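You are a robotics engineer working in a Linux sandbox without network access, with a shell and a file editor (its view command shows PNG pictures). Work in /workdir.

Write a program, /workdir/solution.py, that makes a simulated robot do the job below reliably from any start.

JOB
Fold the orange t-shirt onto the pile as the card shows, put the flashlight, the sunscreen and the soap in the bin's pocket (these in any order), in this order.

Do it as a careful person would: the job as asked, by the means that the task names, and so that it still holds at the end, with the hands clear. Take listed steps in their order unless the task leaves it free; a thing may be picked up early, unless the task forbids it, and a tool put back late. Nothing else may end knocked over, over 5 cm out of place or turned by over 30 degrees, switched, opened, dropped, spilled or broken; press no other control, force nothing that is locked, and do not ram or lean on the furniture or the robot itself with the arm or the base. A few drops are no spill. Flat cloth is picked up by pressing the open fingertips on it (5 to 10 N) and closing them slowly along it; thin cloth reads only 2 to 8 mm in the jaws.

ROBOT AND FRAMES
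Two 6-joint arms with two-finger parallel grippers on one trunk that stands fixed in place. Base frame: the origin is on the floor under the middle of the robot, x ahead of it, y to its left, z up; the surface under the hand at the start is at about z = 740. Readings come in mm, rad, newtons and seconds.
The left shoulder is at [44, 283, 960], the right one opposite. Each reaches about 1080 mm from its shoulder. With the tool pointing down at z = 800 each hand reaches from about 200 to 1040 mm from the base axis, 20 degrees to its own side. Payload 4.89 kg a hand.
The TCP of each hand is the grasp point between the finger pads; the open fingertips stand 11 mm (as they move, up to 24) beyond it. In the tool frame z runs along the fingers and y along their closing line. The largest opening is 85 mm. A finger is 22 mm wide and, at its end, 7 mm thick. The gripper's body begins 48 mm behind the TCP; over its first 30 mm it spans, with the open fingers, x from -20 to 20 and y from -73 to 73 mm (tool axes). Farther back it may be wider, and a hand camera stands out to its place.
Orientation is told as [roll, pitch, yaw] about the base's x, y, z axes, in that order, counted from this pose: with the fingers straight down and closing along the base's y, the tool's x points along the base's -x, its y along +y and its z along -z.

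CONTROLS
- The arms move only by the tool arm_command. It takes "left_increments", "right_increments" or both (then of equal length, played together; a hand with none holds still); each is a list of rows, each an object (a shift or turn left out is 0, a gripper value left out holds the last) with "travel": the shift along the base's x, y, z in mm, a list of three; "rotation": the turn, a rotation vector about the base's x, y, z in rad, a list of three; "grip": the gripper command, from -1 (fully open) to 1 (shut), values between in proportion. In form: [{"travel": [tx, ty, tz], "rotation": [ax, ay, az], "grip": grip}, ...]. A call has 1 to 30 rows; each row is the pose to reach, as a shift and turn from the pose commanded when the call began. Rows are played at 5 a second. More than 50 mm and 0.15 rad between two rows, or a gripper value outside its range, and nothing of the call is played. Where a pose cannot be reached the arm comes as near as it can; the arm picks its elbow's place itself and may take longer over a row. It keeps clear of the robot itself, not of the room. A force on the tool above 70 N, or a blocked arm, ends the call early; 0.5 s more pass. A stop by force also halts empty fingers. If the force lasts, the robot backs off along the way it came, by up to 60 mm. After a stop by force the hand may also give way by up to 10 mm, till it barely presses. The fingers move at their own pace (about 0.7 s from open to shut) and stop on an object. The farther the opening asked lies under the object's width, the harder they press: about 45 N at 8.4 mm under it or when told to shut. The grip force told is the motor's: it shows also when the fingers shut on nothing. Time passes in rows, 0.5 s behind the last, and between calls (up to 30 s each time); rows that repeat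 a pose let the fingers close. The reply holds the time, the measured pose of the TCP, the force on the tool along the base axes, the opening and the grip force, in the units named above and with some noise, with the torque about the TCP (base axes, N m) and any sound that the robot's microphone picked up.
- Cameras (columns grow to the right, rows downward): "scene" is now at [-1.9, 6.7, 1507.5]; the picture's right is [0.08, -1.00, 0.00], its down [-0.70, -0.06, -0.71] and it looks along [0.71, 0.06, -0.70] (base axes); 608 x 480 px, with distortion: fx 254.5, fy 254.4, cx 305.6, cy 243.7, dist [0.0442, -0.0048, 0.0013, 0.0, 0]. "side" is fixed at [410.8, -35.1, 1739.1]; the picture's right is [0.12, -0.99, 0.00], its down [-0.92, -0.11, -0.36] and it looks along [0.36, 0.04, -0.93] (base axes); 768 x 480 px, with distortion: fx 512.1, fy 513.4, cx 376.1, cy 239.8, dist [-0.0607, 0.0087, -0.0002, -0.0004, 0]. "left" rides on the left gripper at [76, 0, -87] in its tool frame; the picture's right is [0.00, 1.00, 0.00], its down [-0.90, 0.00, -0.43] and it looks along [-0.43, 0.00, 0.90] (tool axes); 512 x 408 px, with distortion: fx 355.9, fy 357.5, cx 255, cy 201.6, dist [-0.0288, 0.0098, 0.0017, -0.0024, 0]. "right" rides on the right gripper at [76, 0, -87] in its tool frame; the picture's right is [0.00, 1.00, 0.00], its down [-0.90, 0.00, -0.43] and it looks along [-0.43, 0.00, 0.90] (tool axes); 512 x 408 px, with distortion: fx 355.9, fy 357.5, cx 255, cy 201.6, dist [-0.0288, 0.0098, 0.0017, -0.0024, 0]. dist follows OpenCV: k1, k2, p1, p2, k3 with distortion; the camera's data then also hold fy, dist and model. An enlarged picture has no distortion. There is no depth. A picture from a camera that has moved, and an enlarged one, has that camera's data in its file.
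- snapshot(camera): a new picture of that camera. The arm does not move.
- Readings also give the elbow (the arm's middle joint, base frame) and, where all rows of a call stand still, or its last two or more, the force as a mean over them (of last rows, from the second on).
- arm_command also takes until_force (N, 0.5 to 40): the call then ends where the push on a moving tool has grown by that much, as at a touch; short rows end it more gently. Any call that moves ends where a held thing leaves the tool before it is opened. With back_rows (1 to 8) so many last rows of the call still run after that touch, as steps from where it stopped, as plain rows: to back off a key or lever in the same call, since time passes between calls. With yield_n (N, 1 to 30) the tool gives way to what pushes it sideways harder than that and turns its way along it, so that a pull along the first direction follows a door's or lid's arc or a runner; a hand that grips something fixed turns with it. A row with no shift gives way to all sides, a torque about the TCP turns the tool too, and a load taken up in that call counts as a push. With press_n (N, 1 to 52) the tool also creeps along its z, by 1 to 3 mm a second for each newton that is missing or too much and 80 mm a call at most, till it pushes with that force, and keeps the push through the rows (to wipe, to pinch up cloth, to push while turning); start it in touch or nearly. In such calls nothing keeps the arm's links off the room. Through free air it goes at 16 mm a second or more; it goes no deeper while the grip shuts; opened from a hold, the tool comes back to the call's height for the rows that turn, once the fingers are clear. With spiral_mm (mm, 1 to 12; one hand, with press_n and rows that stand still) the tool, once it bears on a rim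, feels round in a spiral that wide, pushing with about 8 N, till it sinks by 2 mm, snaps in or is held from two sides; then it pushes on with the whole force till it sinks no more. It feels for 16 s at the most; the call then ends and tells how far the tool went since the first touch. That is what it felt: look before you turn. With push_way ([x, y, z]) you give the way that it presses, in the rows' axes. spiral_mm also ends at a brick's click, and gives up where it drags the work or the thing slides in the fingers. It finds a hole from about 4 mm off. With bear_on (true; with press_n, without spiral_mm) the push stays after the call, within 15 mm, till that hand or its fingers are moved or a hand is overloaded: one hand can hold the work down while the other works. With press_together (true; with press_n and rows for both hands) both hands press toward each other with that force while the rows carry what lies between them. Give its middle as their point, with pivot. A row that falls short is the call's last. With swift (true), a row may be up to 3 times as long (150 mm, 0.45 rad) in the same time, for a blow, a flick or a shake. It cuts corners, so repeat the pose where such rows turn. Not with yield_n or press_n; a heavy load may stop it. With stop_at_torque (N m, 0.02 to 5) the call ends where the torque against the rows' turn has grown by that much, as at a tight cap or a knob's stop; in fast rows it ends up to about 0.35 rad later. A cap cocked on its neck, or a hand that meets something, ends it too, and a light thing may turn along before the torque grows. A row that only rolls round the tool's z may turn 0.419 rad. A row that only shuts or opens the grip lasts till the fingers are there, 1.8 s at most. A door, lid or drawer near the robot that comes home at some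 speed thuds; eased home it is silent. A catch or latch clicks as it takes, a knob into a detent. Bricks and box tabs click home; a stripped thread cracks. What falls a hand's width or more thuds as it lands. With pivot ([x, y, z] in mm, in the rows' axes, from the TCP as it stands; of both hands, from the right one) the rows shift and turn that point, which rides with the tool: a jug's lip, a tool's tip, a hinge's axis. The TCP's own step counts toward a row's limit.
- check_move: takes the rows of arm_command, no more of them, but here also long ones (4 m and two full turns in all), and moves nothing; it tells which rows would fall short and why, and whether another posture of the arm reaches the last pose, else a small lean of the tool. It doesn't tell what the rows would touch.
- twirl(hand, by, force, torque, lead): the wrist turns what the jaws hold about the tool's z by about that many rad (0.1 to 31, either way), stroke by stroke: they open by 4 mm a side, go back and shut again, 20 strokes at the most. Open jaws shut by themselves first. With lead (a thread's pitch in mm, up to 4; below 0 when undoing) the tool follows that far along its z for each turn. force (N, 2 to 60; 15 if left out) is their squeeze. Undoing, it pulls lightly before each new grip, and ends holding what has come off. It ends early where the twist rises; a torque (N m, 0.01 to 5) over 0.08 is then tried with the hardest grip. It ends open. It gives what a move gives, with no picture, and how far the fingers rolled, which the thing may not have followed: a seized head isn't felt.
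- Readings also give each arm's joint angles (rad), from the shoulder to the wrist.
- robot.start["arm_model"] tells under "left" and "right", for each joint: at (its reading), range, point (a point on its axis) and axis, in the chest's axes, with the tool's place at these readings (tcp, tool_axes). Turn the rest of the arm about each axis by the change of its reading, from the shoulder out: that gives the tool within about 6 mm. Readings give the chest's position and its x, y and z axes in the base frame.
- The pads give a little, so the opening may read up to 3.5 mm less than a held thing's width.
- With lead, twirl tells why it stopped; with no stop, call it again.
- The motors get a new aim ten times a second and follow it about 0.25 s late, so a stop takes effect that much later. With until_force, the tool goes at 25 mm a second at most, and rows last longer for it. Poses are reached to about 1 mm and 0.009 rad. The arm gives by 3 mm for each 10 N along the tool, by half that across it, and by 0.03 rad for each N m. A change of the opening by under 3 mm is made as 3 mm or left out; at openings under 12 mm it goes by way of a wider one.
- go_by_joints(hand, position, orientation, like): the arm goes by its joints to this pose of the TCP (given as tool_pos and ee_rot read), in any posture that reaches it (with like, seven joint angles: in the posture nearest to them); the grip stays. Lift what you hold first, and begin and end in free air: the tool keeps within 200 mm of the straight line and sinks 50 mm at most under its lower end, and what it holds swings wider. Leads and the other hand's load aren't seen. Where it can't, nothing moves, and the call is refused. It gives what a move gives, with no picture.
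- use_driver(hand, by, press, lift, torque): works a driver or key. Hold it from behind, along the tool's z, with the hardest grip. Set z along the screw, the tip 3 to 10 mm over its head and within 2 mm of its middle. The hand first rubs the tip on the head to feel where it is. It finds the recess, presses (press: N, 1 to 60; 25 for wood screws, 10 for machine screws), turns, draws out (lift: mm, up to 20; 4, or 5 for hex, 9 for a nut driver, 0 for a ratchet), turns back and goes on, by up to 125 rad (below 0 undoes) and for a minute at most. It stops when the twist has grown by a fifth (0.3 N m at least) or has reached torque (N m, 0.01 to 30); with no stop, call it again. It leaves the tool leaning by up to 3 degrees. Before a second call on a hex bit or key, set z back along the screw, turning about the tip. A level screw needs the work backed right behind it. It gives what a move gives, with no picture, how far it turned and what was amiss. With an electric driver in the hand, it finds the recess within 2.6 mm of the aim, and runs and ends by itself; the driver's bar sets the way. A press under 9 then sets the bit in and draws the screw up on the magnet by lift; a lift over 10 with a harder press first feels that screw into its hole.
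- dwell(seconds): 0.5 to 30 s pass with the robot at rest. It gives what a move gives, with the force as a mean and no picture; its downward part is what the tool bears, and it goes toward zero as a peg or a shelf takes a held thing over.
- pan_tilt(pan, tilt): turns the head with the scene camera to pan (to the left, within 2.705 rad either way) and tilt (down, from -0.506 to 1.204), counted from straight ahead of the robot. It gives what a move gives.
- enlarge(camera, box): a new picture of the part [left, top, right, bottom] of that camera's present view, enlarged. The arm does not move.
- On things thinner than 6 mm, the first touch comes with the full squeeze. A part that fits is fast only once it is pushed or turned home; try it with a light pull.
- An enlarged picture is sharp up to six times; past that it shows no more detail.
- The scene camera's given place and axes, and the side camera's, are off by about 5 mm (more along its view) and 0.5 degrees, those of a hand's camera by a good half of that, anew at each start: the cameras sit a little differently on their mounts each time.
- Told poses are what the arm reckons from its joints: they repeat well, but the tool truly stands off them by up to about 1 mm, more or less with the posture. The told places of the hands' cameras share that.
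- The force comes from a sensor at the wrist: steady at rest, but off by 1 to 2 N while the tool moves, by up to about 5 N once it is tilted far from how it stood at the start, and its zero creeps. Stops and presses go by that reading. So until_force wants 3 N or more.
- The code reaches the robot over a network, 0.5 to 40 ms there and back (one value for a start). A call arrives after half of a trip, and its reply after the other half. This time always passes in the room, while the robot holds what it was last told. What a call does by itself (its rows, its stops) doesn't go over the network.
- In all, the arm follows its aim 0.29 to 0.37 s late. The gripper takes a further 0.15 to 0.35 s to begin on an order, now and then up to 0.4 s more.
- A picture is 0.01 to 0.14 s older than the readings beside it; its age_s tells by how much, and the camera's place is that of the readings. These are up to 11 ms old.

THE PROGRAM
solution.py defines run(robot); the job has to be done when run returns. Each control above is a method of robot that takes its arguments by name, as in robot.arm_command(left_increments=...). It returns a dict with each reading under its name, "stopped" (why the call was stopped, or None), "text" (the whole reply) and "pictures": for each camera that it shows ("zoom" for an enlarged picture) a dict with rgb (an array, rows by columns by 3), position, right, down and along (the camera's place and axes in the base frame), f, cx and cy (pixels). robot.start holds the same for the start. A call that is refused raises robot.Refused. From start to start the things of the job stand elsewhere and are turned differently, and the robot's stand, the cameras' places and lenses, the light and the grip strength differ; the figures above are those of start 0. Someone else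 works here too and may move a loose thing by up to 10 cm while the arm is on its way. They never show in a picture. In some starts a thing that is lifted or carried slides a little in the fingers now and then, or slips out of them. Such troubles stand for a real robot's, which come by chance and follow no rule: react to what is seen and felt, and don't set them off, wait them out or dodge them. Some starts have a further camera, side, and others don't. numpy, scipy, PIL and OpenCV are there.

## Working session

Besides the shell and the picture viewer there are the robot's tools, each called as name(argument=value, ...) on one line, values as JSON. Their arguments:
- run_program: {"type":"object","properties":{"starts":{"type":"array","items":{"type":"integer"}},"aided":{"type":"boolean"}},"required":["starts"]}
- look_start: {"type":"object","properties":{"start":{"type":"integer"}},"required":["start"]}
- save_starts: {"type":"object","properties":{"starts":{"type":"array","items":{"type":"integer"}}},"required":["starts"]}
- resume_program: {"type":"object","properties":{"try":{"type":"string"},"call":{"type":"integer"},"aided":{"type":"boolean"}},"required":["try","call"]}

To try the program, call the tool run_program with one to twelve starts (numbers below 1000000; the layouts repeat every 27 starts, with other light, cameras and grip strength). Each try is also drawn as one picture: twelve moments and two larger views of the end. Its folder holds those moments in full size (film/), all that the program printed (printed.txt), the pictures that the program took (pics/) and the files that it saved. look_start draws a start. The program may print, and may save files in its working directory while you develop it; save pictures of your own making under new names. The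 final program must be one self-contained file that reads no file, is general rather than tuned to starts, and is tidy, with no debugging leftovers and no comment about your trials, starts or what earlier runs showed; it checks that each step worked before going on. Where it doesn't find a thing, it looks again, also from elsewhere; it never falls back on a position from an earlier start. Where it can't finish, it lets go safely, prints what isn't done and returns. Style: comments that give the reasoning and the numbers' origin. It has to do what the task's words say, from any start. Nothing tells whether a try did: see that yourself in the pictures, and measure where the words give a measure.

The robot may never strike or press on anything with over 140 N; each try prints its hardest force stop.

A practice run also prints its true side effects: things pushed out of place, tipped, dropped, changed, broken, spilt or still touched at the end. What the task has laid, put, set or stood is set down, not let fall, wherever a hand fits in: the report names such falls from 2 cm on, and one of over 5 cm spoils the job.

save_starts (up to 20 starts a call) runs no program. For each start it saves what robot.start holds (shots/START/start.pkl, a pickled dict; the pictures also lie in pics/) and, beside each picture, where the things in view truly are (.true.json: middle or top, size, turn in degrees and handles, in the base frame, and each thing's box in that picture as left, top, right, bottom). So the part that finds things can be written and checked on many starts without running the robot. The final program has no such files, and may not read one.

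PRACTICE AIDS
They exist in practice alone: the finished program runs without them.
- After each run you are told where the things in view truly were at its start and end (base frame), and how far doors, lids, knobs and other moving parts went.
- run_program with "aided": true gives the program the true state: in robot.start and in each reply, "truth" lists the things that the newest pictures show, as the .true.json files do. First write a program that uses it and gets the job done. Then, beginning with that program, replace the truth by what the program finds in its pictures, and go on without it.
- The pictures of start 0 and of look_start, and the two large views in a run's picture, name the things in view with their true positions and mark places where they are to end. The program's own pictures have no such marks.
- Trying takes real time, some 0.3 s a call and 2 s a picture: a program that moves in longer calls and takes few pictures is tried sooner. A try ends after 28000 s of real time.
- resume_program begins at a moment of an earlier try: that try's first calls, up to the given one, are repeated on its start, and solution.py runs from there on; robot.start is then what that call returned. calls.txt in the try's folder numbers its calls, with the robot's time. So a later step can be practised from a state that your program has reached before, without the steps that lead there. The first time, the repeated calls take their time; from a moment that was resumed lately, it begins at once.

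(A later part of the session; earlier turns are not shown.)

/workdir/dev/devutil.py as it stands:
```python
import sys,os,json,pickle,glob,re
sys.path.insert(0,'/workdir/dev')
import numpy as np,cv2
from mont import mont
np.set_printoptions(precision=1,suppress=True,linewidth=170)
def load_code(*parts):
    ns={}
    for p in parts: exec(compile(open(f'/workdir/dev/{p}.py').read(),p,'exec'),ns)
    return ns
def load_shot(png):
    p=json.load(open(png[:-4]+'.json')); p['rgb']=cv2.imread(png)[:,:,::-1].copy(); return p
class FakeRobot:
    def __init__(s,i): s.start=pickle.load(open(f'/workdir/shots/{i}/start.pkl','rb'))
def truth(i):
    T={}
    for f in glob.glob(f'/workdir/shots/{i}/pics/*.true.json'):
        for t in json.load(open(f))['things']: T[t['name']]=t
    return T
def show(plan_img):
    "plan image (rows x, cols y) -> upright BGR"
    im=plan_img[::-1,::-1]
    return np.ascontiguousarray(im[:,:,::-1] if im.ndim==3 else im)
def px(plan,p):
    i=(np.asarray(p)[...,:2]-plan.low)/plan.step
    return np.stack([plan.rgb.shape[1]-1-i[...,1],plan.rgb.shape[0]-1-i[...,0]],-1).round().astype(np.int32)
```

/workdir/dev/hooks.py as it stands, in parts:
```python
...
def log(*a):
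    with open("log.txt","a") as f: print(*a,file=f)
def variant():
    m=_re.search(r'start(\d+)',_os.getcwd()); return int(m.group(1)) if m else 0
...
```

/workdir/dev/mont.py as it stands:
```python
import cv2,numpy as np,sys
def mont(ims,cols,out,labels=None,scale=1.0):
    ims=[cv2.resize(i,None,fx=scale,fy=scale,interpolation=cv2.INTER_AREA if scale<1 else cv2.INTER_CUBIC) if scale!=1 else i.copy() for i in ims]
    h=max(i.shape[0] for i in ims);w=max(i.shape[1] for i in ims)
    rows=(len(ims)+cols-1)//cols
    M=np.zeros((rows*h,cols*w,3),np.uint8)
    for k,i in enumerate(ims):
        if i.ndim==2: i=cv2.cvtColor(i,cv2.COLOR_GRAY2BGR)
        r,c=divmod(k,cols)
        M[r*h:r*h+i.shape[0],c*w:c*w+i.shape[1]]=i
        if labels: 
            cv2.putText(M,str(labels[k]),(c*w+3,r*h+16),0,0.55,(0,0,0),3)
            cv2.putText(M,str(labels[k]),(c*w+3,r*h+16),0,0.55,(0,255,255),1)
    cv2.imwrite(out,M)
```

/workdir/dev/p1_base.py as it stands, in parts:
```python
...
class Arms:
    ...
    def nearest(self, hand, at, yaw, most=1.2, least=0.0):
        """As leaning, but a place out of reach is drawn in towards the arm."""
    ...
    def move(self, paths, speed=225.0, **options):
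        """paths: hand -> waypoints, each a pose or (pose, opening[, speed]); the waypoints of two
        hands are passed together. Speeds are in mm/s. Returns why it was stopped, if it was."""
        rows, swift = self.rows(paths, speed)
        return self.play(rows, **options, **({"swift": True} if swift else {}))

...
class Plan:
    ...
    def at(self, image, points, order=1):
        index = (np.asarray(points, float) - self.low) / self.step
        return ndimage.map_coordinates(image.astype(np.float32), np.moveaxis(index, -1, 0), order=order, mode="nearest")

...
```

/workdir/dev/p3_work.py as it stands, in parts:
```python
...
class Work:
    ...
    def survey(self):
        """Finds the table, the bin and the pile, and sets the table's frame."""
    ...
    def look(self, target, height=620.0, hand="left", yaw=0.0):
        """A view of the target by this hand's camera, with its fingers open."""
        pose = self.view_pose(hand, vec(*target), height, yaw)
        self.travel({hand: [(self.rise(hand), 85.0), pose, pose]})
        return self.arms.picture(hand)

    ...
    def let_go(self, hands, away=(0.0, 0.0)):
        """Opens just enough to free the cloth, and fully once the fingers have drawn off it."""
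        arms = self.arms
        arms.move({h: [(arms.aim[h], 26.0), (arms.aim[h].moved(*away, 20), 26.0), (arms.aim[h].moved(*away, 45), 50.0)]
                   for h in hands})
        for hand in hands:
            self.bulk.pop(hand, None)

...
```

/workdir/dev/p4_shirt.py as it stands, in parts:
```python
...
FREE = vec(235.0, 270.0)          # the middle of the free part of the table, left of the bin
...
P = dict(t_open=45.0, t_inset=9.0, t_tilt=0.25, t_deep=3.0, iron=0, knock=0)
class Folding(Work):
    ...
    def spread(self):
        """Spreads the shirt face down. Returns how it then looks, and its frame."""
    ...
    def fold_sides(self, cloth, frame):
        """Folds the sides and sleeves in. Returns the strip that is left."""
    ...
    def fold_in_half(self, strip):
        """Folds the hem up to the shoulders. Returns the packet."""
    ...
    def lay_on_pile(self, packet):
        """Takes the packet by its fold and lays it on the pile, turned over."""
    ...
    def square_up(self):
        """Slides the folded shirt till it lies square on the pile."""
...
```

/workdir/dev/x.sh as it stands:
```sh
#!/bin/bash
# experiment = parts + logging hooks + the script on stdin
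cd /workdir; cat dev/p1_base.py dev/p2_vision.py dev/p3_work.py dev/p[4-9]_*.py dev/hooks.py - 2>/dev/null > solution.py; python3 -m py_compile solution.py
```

```bash
cd /workdir/dev; cat p4_shirt.py; cat sheet.py runs.py zooms.py
```

```text
# ----------------------------------------------------------------------------------------------
# The shirt
# ----------------------------------------------------------------------------------------------

FREE = vec(235.0, 270.0)          # the middle of the free part of the table, left of the bin
HALF_FOLDED = 91.0                # the side folds lie this far from the shirt's middle
HOLD = 140.0                      # between two hands on the edge of the folded shirt
P = dict(t_open=45.0, t_inset=9.0, t_tilt=0.25, t_deep=3.0, iron=0, knock=0)


class Folding(Work):
    def hang(self, place, span, line=np.pi / 2, lean=0.0, inward=0.0):
        """Poses of two hands that hold corners of the shirt span apart along the heading line, the
        right one at this place or as near it as both arms reach. The cloth leaves each hand
        towards the other, turned by inward towards the far side."""
        arms = self.arms
        yaws = {"right": self.yaw_for("right", line - inward), "left": self.yaw_for("left", line - np.pi + inward)}
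        for back in range(0, 300, 10):
            right = vec(*place) - (back * np.sign(place[0]), 0, 0)
            places = {"right": right, "left": right + (*(span * heading(line)), 0)}
            poses = arms.poses(places, yaws, {h: lean * unit((places[h] - arms.foot[h])[:2]) for h in HANDS})
            if poses:
                return poses
        raise Trouble("the arms cannot hold the shirt there")

    def lifted(self):
        return {h: self.rise(h, self.arms.aim[h].at[2] + 90) for h in HANDS}

    def first_tip(self, cloth):
        """Where to take the shirt first. A point of the collar is best: the point farthest from it
        is then a corner of the hem. On a heap, the tip that sticks out most is the best guess."""
        frame, inside = cloth.body(np.arange(8) * np.pi / 4)
        if np.mean(np.abs(inside) < 15) > 0.6:
            # The left collar point of a shirt that lies face down brings the print towards the robot.
            score = -np.linalg.norm(cloth.outline - frame.place((LENGTH, -49 if cloth.print_shows else 49)), axis=1)
        else:
            score = (np.linalg.norm(cloth.outline - cloth.points.mean(0), axis=1)
                     - 0.3 * np.maximum(cloth.outline[:, 0] - 330, 0) - np.maximum(70 - self.bin.clearance(cloth.outline), 0))
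        return cloth.tip(score - 3 * np.maximum(25 - cloth.outline[:, 0], 0))

    def take_hem(self):
        """Gets a corner of the hem into each hand."""
        arms = self.arms
        self.pinch_tip("left", *self.first_tip(Cloth(self.look(FREE), 10)), above=30)

        # Hung from that tip, the shirt is 490 mm long. Its lowest point lands where the right hand
        # reaches well, and the rest is laid out from there in a line.
        land, way = vec(40, 40), unit(vec(0.45, 0.9))
        now, yaw = arms.aim["left"], self.yaw_for("left", angle(-way))
        path = [arms.nearest("left", (*(land + s * way), z), yaw, 0.9)
                for s, z in ((0, 490), (0, 490), (40, 450), (170, 330), (310, 200), (440, 60))]
        up = arms.nearest("left", (*(0.7 * now.at[:2] + 0.3 * land), 300), now.yaw)
        self.carry([{"left": pose} for pose in (up, *path)], BRISK)
        cloth = Cloth(self.look((130, 120), 430, "right", 0.6))
        self.pinch_tip("right", *cloth.tip(np.linalg.norm(cloth.outline - path[-1].at[:2], axis=1)))

        # Now it hangs from its diagonal, with the hem's other corner lowest. Laid down away from
        # the robot, that corner comes to lie on top and nearest.
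        span, line = dist(arms.aim["left"].at, arms.aim["right"].at) + 10, 1.35
        path = [self.hang((x, 40, z), span, line, lean) for x, z, lean in
                ((50, 290, 0.2), (50, 290, 0.2), (90, 220, 0.3), (170, 140, 0.5), (250, 70, 0.7))]
        self.carry([self.lifted(), *[self.hang((100, 20, 340), span)] * 3], BRISK)
        self.carry(path, 300)
        self.carry([{"left": arms.aim["left"].moved(dx=30, dz=-45)}], 225)
        self.let_go(["left"])
        cloth = Cloth(self.look((230, 320), 640))
        self.pinch_tip("left", *cloth.tip(cloth.outline @ heading(line + np.pi / 2 + 0.4)))

    def lay_out(self):
        """Lays the shirt, which both hands hold by the hem, flat on the table with the hem nearest."""
        arms = self.arms
        span = 255.0          # the hem, less the corners in the fingers and a little slack
        self.carry([self.lifted(), *[self.hang((100, 70, 470), span - 10, lean=0.3, inward=0.8)] * 4], BRISK)
        # The collar lands as far off as the hands reach; they then sink and draw back, so that the
        # cloth is pulled smooth as it settles. The hem ends up hanging over the table's edge.
        far = self.hang((440, 50, 430), span, 1.3, inward=0.8)
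        x = far["right"].at[0]
        self.carry([far] * 5, 225)
        self.carry([self.hang((max(x - back, -110), y, z), span, line, inward=0.8) for back, y, z, line in
                    ((5, 52, 385, 1.3), (40, 60, 345, 1.33), (130, 85, 255, 1.42), (230, 100, 160, 1.5),
                     (320, 105, 80, 1.57), (390, 105, 15, 1.57))], 225)
        self.let_go(HANDS)
        # Towed by the collar, all of it comes on the table.
        points = Cloth(self.look(FREE)).points
        collar = points[points[:, 0] > points[:, 0].max() - 45].mean(0)
        start = vec(points[:, 0].max() - 35, collar[1])
        if start[0] < 30:
            raise Trouble("the shirt has slid off the table")
        self.slide(start, vec(LENGTH - 35 + 28, 265), 0.0)

    def spread(self):
        """Spreads the shirt face down. Returns how it then looks, and its frame."""
        self.take_hem()
        for _ in range(3):
            self.lay_out()
            cloth = Cloth(self.look(FREE))
            frame, inside = cloth.body([-0.3, 0.0, 0.3])
            if cloth.print_shows:
                raise Trouble("the shirt lies face up")
            # A corner that is turned in does no harm, as the sides are to be folded anyway.
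            kept = np.abs(SEAMS[:, 1]) < HALF_FOLDED
            if np.mean(np.abs(inside) < 15) > 0.7 and np.mean(np.abs(inside[kept]) < 15) > 0.85:
                return cloth, frame
            if np.mean(np.abs(inside) < 30) < 0.6:
                break
            for hand in HANDS:
                self.pinch_tip(hand, *cloth.tip(cloth.outline @ heading(frame.yaw + SIDE[hand] * 0.75 * np.pi)))
        raise Trouble("the shirt does not lie flat")

    def plan_turn(self, moves, frame):
        """moves: hand -> the places from and to which it is to turn the side of the cloth. Returns
        the poses of the pinch and of the way from there, or None if the hands cannot do that."""
        arms = self.arms
        poses = {h: self.pinch_pose(h, start, frame.yaw, 30.0, 0.3) for h, (start, _) in moves.items()}
        if None in poses.values():
            return None
        yaws = {h: pose.yaw for h, pose in poses.items()}
        plan = [arms.poses({h: pose.at for h, pose in poses.items()}, yaws, {h: pose.lean for h, pose in poses.items()}, True)]
        for step in zip(*[arc(dist(*move), 11.0) for move in moves.values()]):
            if plan[-1]:
                places = {h: vec(*(poses[h].at[:2] + s * (end - start)), z) for (h, (start, end)), (s, z) in zip(moves.items(), step)}
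                plan.append(arms.poses(places, yaws, {h: pose.lean for h, pose in plan[-1].items()}))
        return plan if plan[-1] and max(np.linalg.norm(pose.lean) for pose in plan[-1].values()) < 0.9 else None

    def turn_in(self, moves, frame):
        """Turns the side of the cloth over at one or two points, each given as the places from and
        to. Returns False, without moving, if the hands cannot do that."""
        for hands in ([("right", "left"), ("left", "right")] if len(moves) == 2 else [("left",), ("right",)]):
            plan = self.plan_turn(dict(zip(hands, moves)), frame)
            if plan:
                inward = unit(moves[0][1] - moves[0][0])
                self.pinch(plan[0], 30.0, inward)
                self.carry(plan[1:], 150)
                if P["knock"]:
                    arms = self.arms
                    arms.move({h: [(arms.aim[h], 26.0), (arms.aim[h].moved(*(30 * inward), 0), 26.0, 100)] for h in hands})
                self.let_go(hands, 6 * inward)
                return True
        return False

    def fold_sides(self, cloth, frame):
        """Folds the sides and sleeves in. Returns the strip that is left."""
        def move(along, side, target, shift=0.0):
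            out = cloth.edge(frame, vec(0, side), along) - 14
            return frame.place((along, side * out)), frame.place((along + shift, side * min(2 * target - out, out - 25)))

        for _ in range(7):
            stations = np.arange(16, 410, 8.0)
            over = {side: np.array([cloth.edge(frame, vec(0, side), v) for v in stations]) - HALF_FOLDED for side in (1, -1)}
            if max(o.max() for o in over.values()) < 14:
                return Box.around(cloth.outline, frame.yaw)
            try:
                for side, out in over.items():
                    sleeve = stations[np.argmax(out - 0.8 * np.maximum(np.abs(stations - 305) - 10, 0))]
                    if out[0] > 30 and out[stations == sleeve] > 30:
                        if self.turn_in([move(16, side, HALF_FOLDED), move(sleeve, side, HALF_FOLDED + 1)], frame):
                            continue
                        # With one hand, the hem's corner goes first and folds on a slant, 20 mm up the
                        # shirt, so that it does not drag the sleeve; the sleeve then straightens the fold.
                        self.turn_in([move(16, side, HALF_FOLDED + 1, 20)], frame)
                        self.turn_in([move(sleeve, side, HALF_FOLDED + 1, 8)], frame)
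                    elif out.max() >= 14:
                        self.turn_in([move(stations[np.argmax(ndimage.uniform_filter1d(out, 3))], side, HALF_FOLDED)], frame)
            except Trouble as trouble:
                print("folding a side:", trouble)
                self.let_go(list(self.bulk))
            cloth = Cloth(self.look(frame.place((LENGTH / 2, 0))), 6)
        raise Trouble("the sides will not stay in")

    def fold_in_half(self, strip):
        """Folds the hem up to the shoulders. Returns the packet."""
        arms = self.arms
        # The right hand does not reach the collar, so the strip is slid next to the bin, and then
        # drawn back by its hem as far as is needed.
        def within_reach(y, x):
            poses = self.edge_pair((x, y + 20, 20), np.pi / 2, HOLD)
            return poses and max(np.linalg.norm(pose.lean) for pose in poses.values()) < 0.75

        y, pull = min(((y, pull) for y in range(115, 160, 10) for pull in range(40, 201, 20)
                       if within_reach(y, LENGTH - 20 - pull)), key=lambda c: c[1] - 2 * c[0], default=(115, 200))
        self.slide(strip.place((-10, 0)), vec(strip.size[0] / 2 + 8, y), strip.yaw, -strip.yaw)
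        cloth = Cloth(self.look((FREE[0], y)), 4)
        strip = Box.around(cloth.outline)
        ends = [strip.place((14 - cloth.edge(strip, vec(-1, 0), u, 12), u)) for u in (-HOLD / 2, HOLD / 2)]
        hem, line = np.mean(ends, 0), angle(ends[1] - ends[0])
        poses = self.edge_pair((*hem, 0), line, HOLD, level=True)
        if poses is None:
            raise Trouble("the hands cannot get at the hem")
        ahead = heading(strip.yaw)
        self.pinch(poses, 32.0, ahead, deeper=2.2)

        def at(place, z, lean=0.0, turn=0.0):
            poses = self.edge_pair((*place, z), line + turn, HOLD, lean * ahead)
            if poses is None:
                raise Trouble("the arms cannot carry the hem there")
            return poses

        # Drawn back 40 mm above the table, the cloth sags and follows 12 mm farther than the hands.
        start, reach = hem + (12 - pull) * ahead, strip.size[0] - 52
        rising = [at(start + (s * reach - 12) * ahead, z, 0.6 * s) for s, z in arc(reach, 20.0)[1:4]]
        self.carry([at(hem - 25 * ahead, 30), at(start, 40), *rising], 200)

        # Any slack at one hand has turned the strip on the way. With the hem upright, both hand
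        # cameras see where the collar has come to lie.
        frame = Box(start + reach / 2 * ahead, strip.yaw, (0, 0))
        top = frame.place(np.mean([self.collar_end(arms.picture(h), frame) for h in HANDS], 0))
        turn = wrap(angle(top - start) - strip.yaw)
        goal = top - 38 * heading(strip.yaw + turn)
        falling = [at(frame.middle + (2 * s - 1) * (goal - frame.middle), z, 0.3 - 1.2 * (s - 0.5), turn)
                   for s, z in arc(reach, 20.0)[4:]]
        self.carry(falling, 200)
        self.let_go(HANDS, 8 * ahead)
        packet = Box.around(Cloth(self.look(goal - 80 * ahead, 450), 8).outline, strip.yaw + turn)
        if np.any(np.abs(packet.size - PILE) > 40):
            raise Trouble("the folded shirt measures %s" % packet.size.round())
        return packet

    @staticmethod
    def collar_end(view, frame):
        """The middle of the strip's far end, in a frame on the line along which it is being folded.
        The upright half hides what lies within 90 mm of that line."""
        plan = Plan(view, frame.middle - 330, frame.middle + 330, 5.0)
        local = frame.local(plan.xy)
        mask = largest(opened(plan.sample(Tints(view.rgb).orange.astype(np.float32)) > 0.5) & (local[..., 0] > 90))
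        if mask.sum() < 1000:
            raise Trouble("the collar is not in view")
        along, across = local[mask].T
        end = along.max()
        return end, np.percentile(across[(along < end - 35) & (along > end - 75)], (1, 99)).mean()

    def lay_on_pile(self, packet):
        """Takes the packet by its fold and lays it on the pile, turned over."""
        # Turned by a good quarter, its fold lies where both hands get at it.
        line = 0.4
        self.slide(packet.middle, vec(130, 195), packet.yaw, line + np.pi / 2 - packet.yaw, 10.0)
        self.pile = Box.around(find_pile(self.look(self.pile.middle, 450), (0, -450), (600, 150)), self.bin.yaw)
        cloth = Cloth(self.look((130, 195), 450), 6)
        packet = Box.around(cloth.outline, line + np.pi / 2)
        ends = [packet.place((P["t_inset"] - cloth.edge(packet, vec(-1, 0), u, 12), u)) for u in (HOLD / 2, -HOLD / 2)]
        fold, line, inward = np.mean(ends, 0), angle(ends[1] - ends[0]), heading(packet.yaw)
        # Leaning, the outer finger is on the table while the inner one is on the 10 mm thick packet.
        poses = self.edge_pair((*fold, 3), line, HOLD, P["t_tilt"] * inward, level=True)
        if poses is None:
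            raise Trouble("the hands cannot get at the fold")
        self.pinch(poses, P["t_open"], inward, above=20, deeper=P["t_deep"])

        def at(place, z, line, lean=(0, 0)):
            for back in range(0, 60, 10):
                poses = self.edge_pair((place[0] - back, place[1], z), line, HOLD, lean)
                if poses:
                    return poses
            raise Trouble("the arms cannot carry the shirt there")

        # The collar lands just beyond the pile's far edge, and is drawn into place as the hands
        # come down on the near edge.
        pile, length = self.pile, packet.size[0]
        far, across, ahead = PILE[0] / 2, pile.yaw + np.pi / 2, heading(pile.yaw)
        path = [at(fold + 25 * inward, 110, line), at(fold + 35 * inward, length + 100, line),
                at((fold + pile.middle) / 2, length + 100, (line + across) / 2)]
        path += [at(pile.place((x, 0)), z, across, lean * ahead) for x, z, lean in (
            (far - 20, length + 90, 0.4), (far + 5, length + 65, 0.5), (far + 5, length + 65, 0.5), (far, length + 40, 0.5),
            (far - 35, length + 10, 0.5), (far - 110, length - 45, 0.5), (45 - far, 105, 0.6), (16 - far, 60, 0.7))]
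        self.carry(path[:6], 200)
        self.carry(path[6:], 150)
        self.let_go(HANDS, -20 * ahead)

    def square_up(self):
        """Slides the folded shirt till it lies square on the pile."""
        for _ in range(3):
            cloth = Cloth(self.look(self.pile.middle, 450), PILE_TOP + 8)
            packet = Box.around(cloth.outline, self.pile.yaw)
            if dist(packet.middle, self.pile.middle) < 5 and abs(packet.yaw - self.pile.yaw) < 0.04:
                break
            self.slide(packet.middle, self.pile.middle, packet.yaw, self.pile.yaw - packet.yaw, PILE_TOP + 10)
        if P["iron"]:
            for side in (1, -1):
                pose = self.pinch_pose("left", self.pile.place((15, side * 45)), self.pile.yaw + np.pi / 2, 50.0, 0.8, PILE_TOP)
                self.arms.go("left", (pose.moved(dz=70), 50.0), pose.moved(dz=25), speed=FAST)
                self.arms.go("left", pose.moved(dz=-5), until_force=15)
            Cloth(self.look(self.pile.middle, 450), PILE_TOP + 8)

    def fold_shirt(self):
        self.lay_on_pile(self.fold_in_half(self.fold_sides(*self.spread())))
        self.square_up()


def arc(length, end_height):
    """The path on which an edge is turned over onto a place length away: the part of the way, and
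    the height. It is flatter than a half circle, so that the cloth under it is never pulled."""
    return [((1 - np.cos(a)) / 2, end_height * (1 - np.cos(a)) / 2 + 0.4 * length * np.sin(a))
            for a in np.linspace(0, np.pi, 9)[1:]]


from runs import *
def sheet(runs,cols=5,first=0,scale=0.9,low=(-80,-60),high=(560,633),step=1.6,only=None):
    ims=[];lab=[]
    for r in runs:
        S=shots('/workdir/runs/'+r)[first:]
        if only: S=[S[i] for i in only if -len(S)<=i<len(S)]
        for m,v,k in S:
            if v.position[0]<-400 and v.position[2]>700: im=cv2.resize(v.rgb[:,:,::-1],(int((high[1]-low[1])/step),int((high[0]-low[0])/step)))
            else: im=planpic(v,k,low,high,step)
            ims.append(im); lab.append(f"{r.split('start')[1]} n{m['n']}")
    mont(ims,cols,'/workdir/view/a.png',lab,scale)
from devutil import *
ns=load_code('p1_base','p2_vision'); globals().update(ns)
class FA:
    def __init__(s,m): s.origin=np.array(m['origin']); s.turn=turn3(m['yaw'])
    def from_base(s,p): return s.turn.T@(np.asarray(p,float)-s.origin)
def shots(run):
    "list of (meta, View, keys) for the pictures of a run"
    metas=[json.loads(l) for l in open(run+'/meta.jsonl')]
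    files=[f for f in sorted(glob.glob(run+'/pics/*.png')) if not os.path.basename(f).startswith('000')]
    out=[]
    for m,f in zip(metas,files):
        fa=FA(m); v=View(load_shot(f),fa); v.file=f; v.fa=fa
        t=[t for t in m['truth'] if t['name']=='orange t-shirt']
        k=np.array([fa.from_base(p) for p in t[0]['own_corners']+[t[0]['neck']]]) if t else None
        out.append((m,v,k))
    return out
def planpic(v,k,low=(-60,-60),high=(560,640),step=1.5,z=3):
    p=Plan(v,low,high,z,step); im=show(p.rgb).copy()
    if k is not None:
        for n,q in zip('ABDCN',k):
            c=tuple(int(x) for x in px(p,q)); cv2.circle(im,c,3,(255,255,255),-1); cv2.putText(im,f'{n}{q[2]:.0f}',(c[0]+4,c[1]),0,0.45,(255,0,0),1)
    return im
import sys,glob,cv2
from mont import mont
def zooms(run,cols=3,scale=1.0,first=1,pat='zoom'):
    fs=sorted(glob.glob(f'/workdir/runs/{run}/pics/*{pat}.png'))[first:]
    mont([cv2.resize(cv2.imread(f),(512,410)) for f in fs],cols,'/workdir/view/a.png',[f[-12:-4] for f in fs],scale)
if __name__=='__main__': zooms(sys.argv[1],*[eval(a) for a in sys.argv[2:]])
```

```bash
cd /workdir; cat > dev/e9.py <<'EOF'
VAR={0:dict(),1:dict(t_open=30.0,t_tilt=0.0,knock=1),2:dict(t_tilt=0.5,t_inset=12.0,iron=1),3:dict(knock=1,iron=1),
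     4:dict(t_open=30.0,t_tilt=0.25,t_inset=5.0),5:dict(t_tilt=0.0,t_deep=4.5,knock=1),7:dict(t_open=60.0,t_inset=14.0,iron=1),8:dict(knock=1),
     9:dict(t_tilt=0.5,t_inset=5.0,knock=1),13:dict(),14:dict(knock=1,iron=1),17:dict(t_tilt=0.0)}
def main(robot):
    P.update(VAR.get(variant(),{})); log(P)
    w=Folding(robot); w.survey()
    for k in range(2):
        try:
            cloth,frame=w.spread(); break
        except Trouble as e:
            log('TROUBLE',e)
            if w.bulk:
                A=w.arms
                A.move({h:[A.nearest(h,(*np.clip(A.aim[h].at[:2],(150,100),(350,450)),60),A.aim[h].yaw)] for h in w.bulk})
                w.let_go(list(w.bulk))
    else: return
    try:
        w.lay_on_pile(w.fold_in_half(w.fold_sides(cloth,frame))); w.square_up()
    except Trouble as e:
        log('TROUBLE',e); w.let_go(list(w.bulk)) if w.bulk else 0; w.look(FREE)
EOF
dev/x.sh < dev/e9.py
```

```text
(no output)
```

run_program(starts=[0,1,2,3,4,5,7,8,9,13,14,17], aided=true)

```text
start 0: the program ran to its end; ended at 184 s after 97 calls; force stops 0; side effects: none; picture: runs/014_start0/film.png
truly, at the start (base frame, mm): orange t-shirt middle [921.0, 360.0, 766.0], its own corners (two of the hem, then the upper outer ends) [[939.0, 356.0, 741.0], [899.0, 409.0, 741.0], [873.0, 443.0, 745.0], [995.0, 295.0, 741.0]], the middle of its top edge [908.0, 475.0, 741.0], 24% lying open; flashlight middle [763.0, -334.0, 755.0], turned -36.0 degrees; bin's pocket top [674.0, 46.0, 744.0], turned 170.0 degrees; sunscreen middle [883.0, -295.0, 787.0], turned -111.0 degrees; soap middle [758.0, -204.0, 754.0], turned -84.0 degrees
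truly, at the end (base frame, mm): orange t-shirt middle [845.0, 17.0, 799.0], its own corners (two of the hem, then the upper outer ends) [[936.0, 49.0, 805.0], [895.0, -74.0, 793.0], [878.0, -28.0, 791.0], [891.0, 35.0, 805.0]], the middle of its top edge [960.0, 5.0, 787.0], 30% lying open; flashlight middle [763.0, -334.0, 755.0], turned -36.0 degrees; bin's pocket top [674.0, 46.0, 744.0], turned 170.0 degrees; sunscreen middle [883.0, -295.0, 787.0], turned -111.0 degrees; soap middle [758.0, -204.0, 754.0], turned -84.0 degrees; folded green t-shirt middle [874.0, 10.0, 775.0], turned -99.0 degrees; folded green t-shirt middle [872.0, 8.0, 754.0], turned -102.0 degrees; camp bin middle [819.0, 21.0, 758.0], turned -100.0 degrees; folding card middle [1167.0, 80.0, 873.0], turned -87.0 degrees

start 1: the program ran to its end; ended at 213 s after 103 calls; force stops 0; side effects: none; picture: runs/014_start1/film.png
truly, at the start (base frame, mm): orange t-shirt middle [932.0, 203.0, 766.0], its own corners (two of the hem, then the upper outer ends) [[947.0, 192.0, 741.0], [929.0, 256.0, 741.0], [917.0, 296.0, 745.0], [977.0, 115.0, 741.0]], the middle of its top edge [961.0, 314.0, 741.0], 23% lying open; flashlight middle [922.0, -415.0, 755.0], turned 94.0 degrees; bin's pocket top [701.0, -131.0, 744.0], turned -177.0 degrees; sunscreen middle [907.0, -311.0, 787.0], turned -160.0 degrees; soap middle [736.0, -391.0, 754.0], turned -66.0 degrees; camp bin middle [849.0, -123.0, 758.0], turned -87.0 degrees; folded green t-shirt middle [902.0, -123.0, 775.0], turned -86.0 degrees; folded green t-shirt middle [903.0, -117.0, 754.0], turned -88.0 degrees
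truly, at the end (base frame, mm): orange t-shirt middle [885.0, -125.0, 797.0], its own corners (two of the hem, then the upper outer ends) [[961.0, -12.0, 774.0], [939.0, -218.0, 749.0], [939.0, -146.0, 797.0], [947.0, -94.0, 789.0]], the middle of its top edge [1007.0, -117.0, 787.0], 34% lying open; flashlight middle [922.0, -415.0, 755.0], turned 94.0 degrees; bin's pocket top [701.0, -131.0, 744.0], turned -177.0 degrees; sunscreen middle [907.0, -311.0, 787.0], turned -160.0 degrees; soap middle [736.0, -391.0, 754.0], turned -66.0 degrees; folded green t-shirt middle [898.0, -120.0, 775.0], turned -85.0 degrees; folded green t-shirt middle [899.0, -115.0, 754.0], turned -88.0 degrees; camp bin middle [849.0, -123.0, 758.0], turned -87.0 degrees; folding card middle [1193.0, -167.0, 873.0], turned -90.0 degrees

start 2: the program ran to its end; ended at 198 s after 97 calls; force stops 0; side effects: none; picture: runs/014_start2/film.png
truly, at the start (base frame, mm): orange t-shirt middle [939.0, 279.0, 766.0], its own corners (two of the hem, then the upper outer ends) [[957.0, 277.0, 741.0], [912.0, 326.0, 741.0], [883.0, 356.0, 745.0], [1018.0, 221.0, 741.0]], the middle of its top edge [914.0, 392.0, 741.0], 24% lying open; flashlight middle [948.0, -303.0, 755.0], turned 61.0 degrees; bin's pocket top [724.0, -33.0, 744.0], turned 168.0 degrees; sunscreen middle [867.0, -358.0, 787.0], turned 44.0 degrees; soap middle [736.0, -376.0, 754.0], turned -57.0 degrees
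truly, at the end (base frame, mm): orange t-shirt middle [891.0, -77.0, 796.0], its own corners (two of the hem, then the upper outer ends) [[1004.0, -50.0, 794.0], [934.0, -184.0, 764.0], [894.0, -107.0, 793.0], [935.0, -74.0, 812.0]], the middle of its top edge [1002.0, -93.0, 787.0], 30% lying open; flashlight middle [948.0, -303.0, 755.0], turned 61.0 degrees; bin's pocket top [724.0, -33.0, 744.0], turned 168.0 degrees; sunscreen middle [867.0, -358.0, 787.0], turned 44.0 degrees; soap middle [736.0, -376.0, 754.0], turned -57.0 degrees; folded green t-shirt middle [923.0, -75.0, 775.0], turned -103.0 degrees; folded green t-shirt middle [921.0, -74.0, 754.0], turned -106.0 degrees; camp bin middle [868.0, -64.0, 758.0], turned -102.0 degrees; folding card middle [1219.0, -39.0, 873.0], turned -93.0 degrees

start 3: the program ran to its end; ended at 135 s after 68 calls; force stops 0; side effects: none; picture: runs/014_start3/film.png
truly, at the start (base frame, mm): orange t-shirt middle [866.0, 328.0, 766.0], its own corners (two of the hem, then the upper outer ends) [[885.0, 325.0, 741.0], [840.0, 374.0, 741.0], [812.0, 405.0, 745.0], [946.0, 269.0, 741.0]], the middle of its top edge [843.0, 440.0, 741.0], 24% lying open; flashlight middle [803.0, -352.0, 755.0], turned -154.0 degrees; bin's pocket top [758.0, -52.0, 744.0], turned -174.0 degrees; sunscreen middle [719.0, -332.0, 787.0], turned 68.0 degrees; soap middle [850.0, -259.0, 754.0], turned 90.0 degrees
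truly, at the end (base frame, mm): orange t-shirt middle [803.0, 267.0, 746.0], its own corners (two of the hem, then the upper outer ends) [[589.0, 265.0, 718.0], [604.0, 297.0, 737.0], [929.0, 321.0, 753.0], [927.0, 194.0, 754.0]], the middle of its top edge [996.0, 272.0, 742.0], 48% lying open; flashlight middle [803.0, -352.0, 755.0], turned -154.0 degrees; bin's pocket top [758.0, -52.0, 744.0], turned -174.0 degrees; sunscreen middle [719.0, -332.0, 787.0], turned 68.0 degrees; soap middle [850.0, -259.0, 754.0], turned 90.0 degrees

start 4: the program ran to its end; ended at 333 s after 149 calls; force stops 0; side effects: none; picture: runs/014_start4/film.png
truly, at the start (base frame, mm): orange t-shirt middle [914.0, 257.0, 766.0], its own corners (two of the hem, then the upper outer ends) [[931.0, 249.0, 741.0], [902.0, 309.0, 741.0], [883.0, 347.0, 745.0], [974.0, 179.0, 741.0]], the middle of its top edge [923.0, 372.0, 741.0], 24% lying open; flashlight middle [942.0, -351.0, 755.0], turned 13.0 degrees; bin's pocket top [646.0, -109.0, 744.0], turned 179.0 degrees; sunscreen middle [734.0, -287.0, 787.0], turned -159.0 degrees; soap middle [717.0, -439.0, 754.0], turned 118.0 degrees
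truly, at the end (base frame, mm): orange t-shirt middle [832.0, 277.0, 747.0], its own corners (two of the hem, then the upper outer ends) [[645.0, 417.0, 742.0], [842.0, 352.0, 742.0], [969.0, 265.0, 741.0], [674.0, 97.0, 746.0]], the middle of its top edge [924.0, 131.0, 742.0], 69% lying open; flashlight middle [942.0, -351.0, 755.0], turned 13.0 degrees; bin's pocket top [646.0, -109.0, 744.0], turned 179.0 degrees; sunscreen middle [734.0, -287.0, 787.0], turned -159.0 degrees; soap middle [717.0, -439.0, 754.0], turned 118.0 degrees; camp bin middle [793.0, -111.0, 758.0], turned -91.0 degrees; folded green t-shirt middle [846.0, -115.0, 775.0], turned -90.0 degrees; folded green t-shirt middle [845.0, -113.0, 754.0], turned -92.0 degrees; folding card middle [1141.0, 30.0, 873.0], turned -83.0 degrees

start 5: the program ran to its end; ended at 219 s after 111 calls; force stops 0; side effects: none; picture: runs/014_start5/film.png
truly, at the start (base frame, mm): orange t-shirt middle [874.0, 290.0, 766.0], its own corners (two of the hem, then the upper outer ends) [[893.0, 289.0, 741.0], [843.0, 334.0, 741.0], [811.0, 362.0, 745.0], [959.0, 240.0, 741.0]], the middle of its top edge [839.0, 400.0, 741.0], 24% lying open; flashlight middle [634.0, -335.0, 755.0], turned -159.0 degrees; bin's pocket top [691.0, -151.0, 744.0], turned -176.0 degrees; sunscreen middle [819.0, -326.0, 787.0], turned 97.0 degrees; soap middle [738.0, -379.0, 754.0], turned 107.0 degrees
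truly, at the end (base frame, mm): orange t-shirt middle [867.0, -140.0, 797.0], its own corners (two of the hem, then the upper outer ends) [[975.0, -41.0, 794.0], [923.0, -226.0, 762.0], [891.0, -130.0, 806.0], [876.0, -106.0, 794.0]], the middle of its top edge [975.0, -125.0, 787.0], 31% lying open; flashlight middle [634.0, -335.0, 755.0], turned -159.0 degrees; bin's pocket top [691.0, -151.0, 744.0], turned -176.0 degrees; sunscreen middle [819.0, -326.0, 787.0], turned 97.0 degrees; soap middle [738.0, -379.0, 754.0], turned 107.0 degrees; folded green t-shirt middle [894.0, -134.0, 775.0], turned -85.0 degrees; folded green t-shirt middle [895.0, -129.0, 754.0], turned -88.0 degrees; camp bin middle [839.0, -140.0, 758.0], turned -86.0 degrees; folding card middle [1170.0, 5.0, 873.0], turned -88.0 degrees

start 7: the program ran to its end; ended at 206 s after 97 calls; force stops 0; side effects: none; picture: runs/014_start7/film.png
truly, at the start (base frame, mm): orange t-shirt middle [930.0, 312.0, 766.0], its own corners (two of the hem, then the upper outer ends) [[947.0, 304.0, 741.0], [918.0, 364.0, 741.0], [899.0, 402.0, 745.0], [990.0, 234.0, 741.0]], the middle of its top edge [938.0, 427.0, 741.0], 24% lying open; flashlight middle [897.0, -264.0, 755.0], turned 71.0 degrees; bin's pocket top [725.0, 51.0, 744.0], turned 172.0 degrees; sunscreen middle [938.0, -358.0, 787.0], turned -134.0 degrees; soap middle [778.0, -239.0, 754.0], turned 99.0 degrees
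truly, at the end (base frame, mm): orange t-shirt middle [898.0, 29.0, 797.0], its own corners (two of the hem, then the upper outer ends) [[999.0, 73.0, 791.0], [938.0, -93.0, 780.0], [947.0, 30.0, 795.0], [974.0, 73.0, 810.0]], the middle of its top edge [1013.0, 19.0, 789.0], 31% lying open; flashlight middle [897.0, -264.0, 755.0], turned 71.0 degrees; bin's pocket top [726.0, 51.0, 744.0], turned 172.0 degrees; sunscreen middle [938.0, -358.0, 787.0], turned -134.0 degrees; soap middle [778.0, -239.0, 754.0], turned 99.0 degrees; folded green t-shirt middle [936.0, 22.0, 775.0], turned -100.0 degrees; folded green t-shirt middle [933.0, 20.0, 754.0], turned -102.0 degrees; camp bin middle [872.0, 32.0, 758.0], turned -98.0 degrees; folding card middle [1221.0, -77.0, 873.0], turned -91.0 degrees

start 8: the program ran to its end; ended at 190 s after 100 calls; force stops 0; side effects: none; picture: runs/014_start8/film.png
truly, at the start (base frame, mm): orange t-shirt middle [885.0, 403.0, 766.0], its own corners (two of the hem, then the upper outer ends) [[904.0, 402.0, 741.0], [855.0, 447.0, 741.0], [823.0, 476.0, 745.0], [969.0, 352.0, 741.0]], the middle of its top edge [852.0, 513.0, 741.0], 24% lying open; flashlight middle [946.0, -243.0, 755.0], turned -180.0 degrees; bin's pocket top [679.0, -4.0, 744.0], turned -167.0 degrees; sunscreen middle [626.0, -225.0, 787.0], turned -163.0 degrees; soap middle [750.0, -221.0, 754.0], turned 92.0 degrees
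truly, at the end (base frame, mm): orange t-shirt middle [857.0, 27.0, 796.0], its own corners (two of the hem, then the upper outer ends) [[936.0, 136.0, 794.0], [971.0, -61.0, 760.0], [885.0, 35.0, 800.0], [901.0, 62.0, 807.0]], the middle of its top edge [959.0, 56.0, 788.0], 31% lying open; flashlight middle [946.0, -243.0, 755.0], turned -180.0 degrees; bin's pocket top [679.0, -4.0, 744.0], turned -167.0 degrees; sunscreen middle [626.0, -225.0, 787.0], turned -163.0 degrees; soap middle [750.0, -221.0, 754.0], turned 92.0 degrees; folded green t-shirt middle [876.0, 38.0, 775.0], turned -76.0 degrees; folded green t-shirt middle [875.0, 47.0, 754.0], turned -79.0 degrees; camp bin middle [823.0, 29.0, 758.0], turned -77.0 degrees; folding card middle [1167.0, 104.0, 873.0], turned -88.0 degrees

start 9: the program ran to its end; ended at 208 s after 100 calls; force stops 0; side effects: none; picture: runs/014_start9/film.png
truly, at the start (base frame, mm): orange t-shirt middle [812.0, 377.0, 766.0], its own corners (two of the hem, then the upper outer ends) [[831.0, 379.0, 741.0], [776.0, 417.0, 741.0], [741.0, 440.0, 745.0], [903.0, 338.0, 741.0]], the middle of its top edge [764.0, 482.0, 741.0], 24% lying open; flashlight middle [846.0, -229.0, 755.0], turned 100.0 degrees; bin's pocket top [670.0, -20.0, 744.0], turned -171.0 degrees; sunscreen middle [658.0, -257.0, 787.0], turned 42.0 degrees; soap middle [713.0, -342.0, 754.0], turned 109.0 degrees
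truly, at the end (base frame, mm): orange t-shirt middle [854.0, 6.0, 797.0], its own corners (two of the hem, then the upper outer ends) [[917.0, 84.0, 804.0], [945.0, -85.0, 782.0], [921.0, -17.0, 797.0], [880.0, 51.0, 807.0]], the middle of its top edge [960.0, 37.0, 787.0], 32% lying open; flashlight middle [846.0, -229.0, 755.0], turned 100.0 degrees; bin's pocket top [670.0, -20.0, 744.0], turned -171.0 degrees; sunscreen middle [658.0, -257.0, 787.0], turned 42.0 degrees; soap middle [713.0, -342.0, 754.0], turned 109.0 degrees; folded green t-shirt middle [868.0, 9.0, 775.0], turned -81.0 degrees; folded green t-shirt middle [868.0, 18.0, 754.0], turned -84.0 degrees; camp bin middle [817.0, 2.0, 758.0], turned -81.0 degrees; folding card middle [1166.0, 90.0, 873.0], turned -88.0 degrees

start 13: the program ran to its end; ended at 216 s after 101 calls; force stops 0; side effects: none; picture: runs/014_start13/film.png
truly, at the start (base frame, mm): orange t-shirt middle [912.0, 389.0, 766.0], its own corners (two of the hem, then the upper outer ends) [[929.0, 382.0, 741.0], [898.0, 441.0, 741.0], [877.0, 478.0, 745.0], [975.0, 313.0, 741.0]], the middle of its top edge [916.0, 504.0, 741.0], 24% lying open; flashlight middle [872.0, -213.0, 755.0], turned -107.0 degrees; bin's pocket top [662.0, 42.0, 744.0], turned -172.0 degrees; sunscreen middle [642.0, -298.0, 787.0], turned -52.0 degrees; soap middle [693.0, -187.0, 754.0], turned 94.0 degrees; camp bin middle [808.0, 62.0, 758.0], turned -82.0 degrees
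truly, at the end (base frame, mm): orange t-shirt middle [834.0, 61.0, 800.0], its own corners (two of the hem, then the upper outer ends) [[927.0, 142.0, 787.0], [897.0, 35.0, 796.0], [846.0, 83.0, 806.0], [881.0, 29.0, 795.0]], the middle of its top edge [948.0, 84.0, 787.0], 28% lying open; flashlight middle [872.0, -213.0, 755.0], turned -107.0 degrees; bin's pocket top [662.0, 42.0, 744.0], turned -172.0 degrees; sunscreen middle [642.0, -298.0, 787.0], turned -52.0 degrees; soap middle [693.0, -187.0, 754.0], turned 94.0 degrees; folded green t-shirt middle [863.0, 67.0, 775.0], turned -81.0 degrees; camp bin middle [808.0, 62.0, 758.0], turned -82.0 degrees; folded green t-shirt middle [863.0, 75.0, 754.0], turned -84.0 degrees
folding a side: the right hand has no hold of the shirt

start 14: the program ran to its end; ended at 199 s after 100 calls; force stops 0; side effects: none; picture: runs/014_start14/film.png
truly, at the start (base frame, mm): orange t-shirt middle [872.0, 489.0, 766.0], its own corners (two of the hem, then the upper outer ends) [[890.0, 482.0, 741.0], [857.0, 541.0, 741.0], [836.0, 577.0, 745.0], [936.0, 414.0, 741.0]], the middle of its top edge [875.0, 604.0, 741.0], 24% lying open; flashlight middle [890.0, -156.0, 755.0], turned -85.0 degrees; bin's pocket top [672.0, 139.0, 744.0], turned 167.0 degrees; sunscreen middle [761.0, -177.0, 787.0], turned -80.0 degrees; soap middle [659.0, -124.0, 754.0], turned -62.0 degrees
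truly, at the end (base frame, mm): orange t-shirt middle [841.0, 93.0, 799.0], its own corners (two of the hem, then the upper outer ends) [[967.0, 170.0, 800.0], [899.0, 8.0, 790.0], [887.0, 68.0, 792.0], [907.0, 118.0, 804.0]], the middle of its top edge [949.0, 86.0, 787.0], 29% lying open; flashlight middle [890.0, -156.0, 755.0], turned -85.0 degrees; bin's pocket top [672.0, 139.0, 744.0], turned 167.0 degrees; sunscreen middle [761.0, -177.0, 787.0], turned -80.0 degrees; soap middle [659.0, -124.0, 754.0], turned -62.0 degrees; folded green t-shirt middle [869.0, 92.0, 775.0], turned -102.0 degrees; folded green t-shirt middle [867.0, 92.0, 754.0], turned -104.0 degrees; camp bin middle [817.0, 107.0, 758.0], turned -103.0 degrees; folding card middle [1181.0, 160.0, 873.0], turned -90.0 degrees

start 17: the program ran to its end; ended at 202 s after 97 calls; force stops 0; side effects: none; picture: runs/014_start17/film.png
truly, at the start (base frame, mm): orange t-shirt middle [813.0, 389.0, 766.0], its own corners (two of the hem, then the upper outer ends) [[832.0, 386.0, 741.0], [786.0, 435.0, 741.0], [756.0, 465.0, 745.0], [894.0, 332.0, 741.0]], the middle of its top edge [787.0, 501.0, 741.0], 24% lying open; flashlight middle [887.0, -221.0, 755.0], turned -5.0 degrees; bin's pocket top [675.0, 78.0, 744.0], turned -178.0 degrees; sunscreen middle [715.0, -335.0, 787.0], turned 34.0 degrees; soap middle [718.0, -214.0, 754.0], turned 179.0 degrees; camp bin middle [823.0, 83.0, 758.0], turned -88.0 degrees; folded green t-shirt middle [876.0, 81.0, 775.0], turned -87.0 degrees
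truly, at the end (base frame, mm): orange t-shirt middle [853.0, 79.0, 799.0], its own corners (two of the hem, then the upper outer ends) [[952.0, 132.0, 796.0], [925.0, 24.0, 796.0], [899.0, 45.0, 792.0], [860.0, 75.0, 792.0]], the middle of its top edge [957.0, 94.0, 787.0], 27% lying open; flashlight middle [887.0, -221.0, 755.0], turned -5.0 degrees; bin's pocket top [675.0, 78.0, 744.0], turned -178.0 degrees; sunscreen middle [715.0, -335.0, 787.0], turned 34.0 degrees; soap middle [718.0, -214.0, 754.0], turned 179.0 degrees; folded green t-shirt middle [878.0, 83.0, 775.0], turned -87.0 degrees; folded green t-shirt middle [877.0, 87.0, 754.0], turned -90.0 degrees; camp bin middle [823.0, 83.0, 758.0], turned -88.0 degrees; folding card middle [1145.0, 125.0, 873.0], turned -90.0 degrees
```

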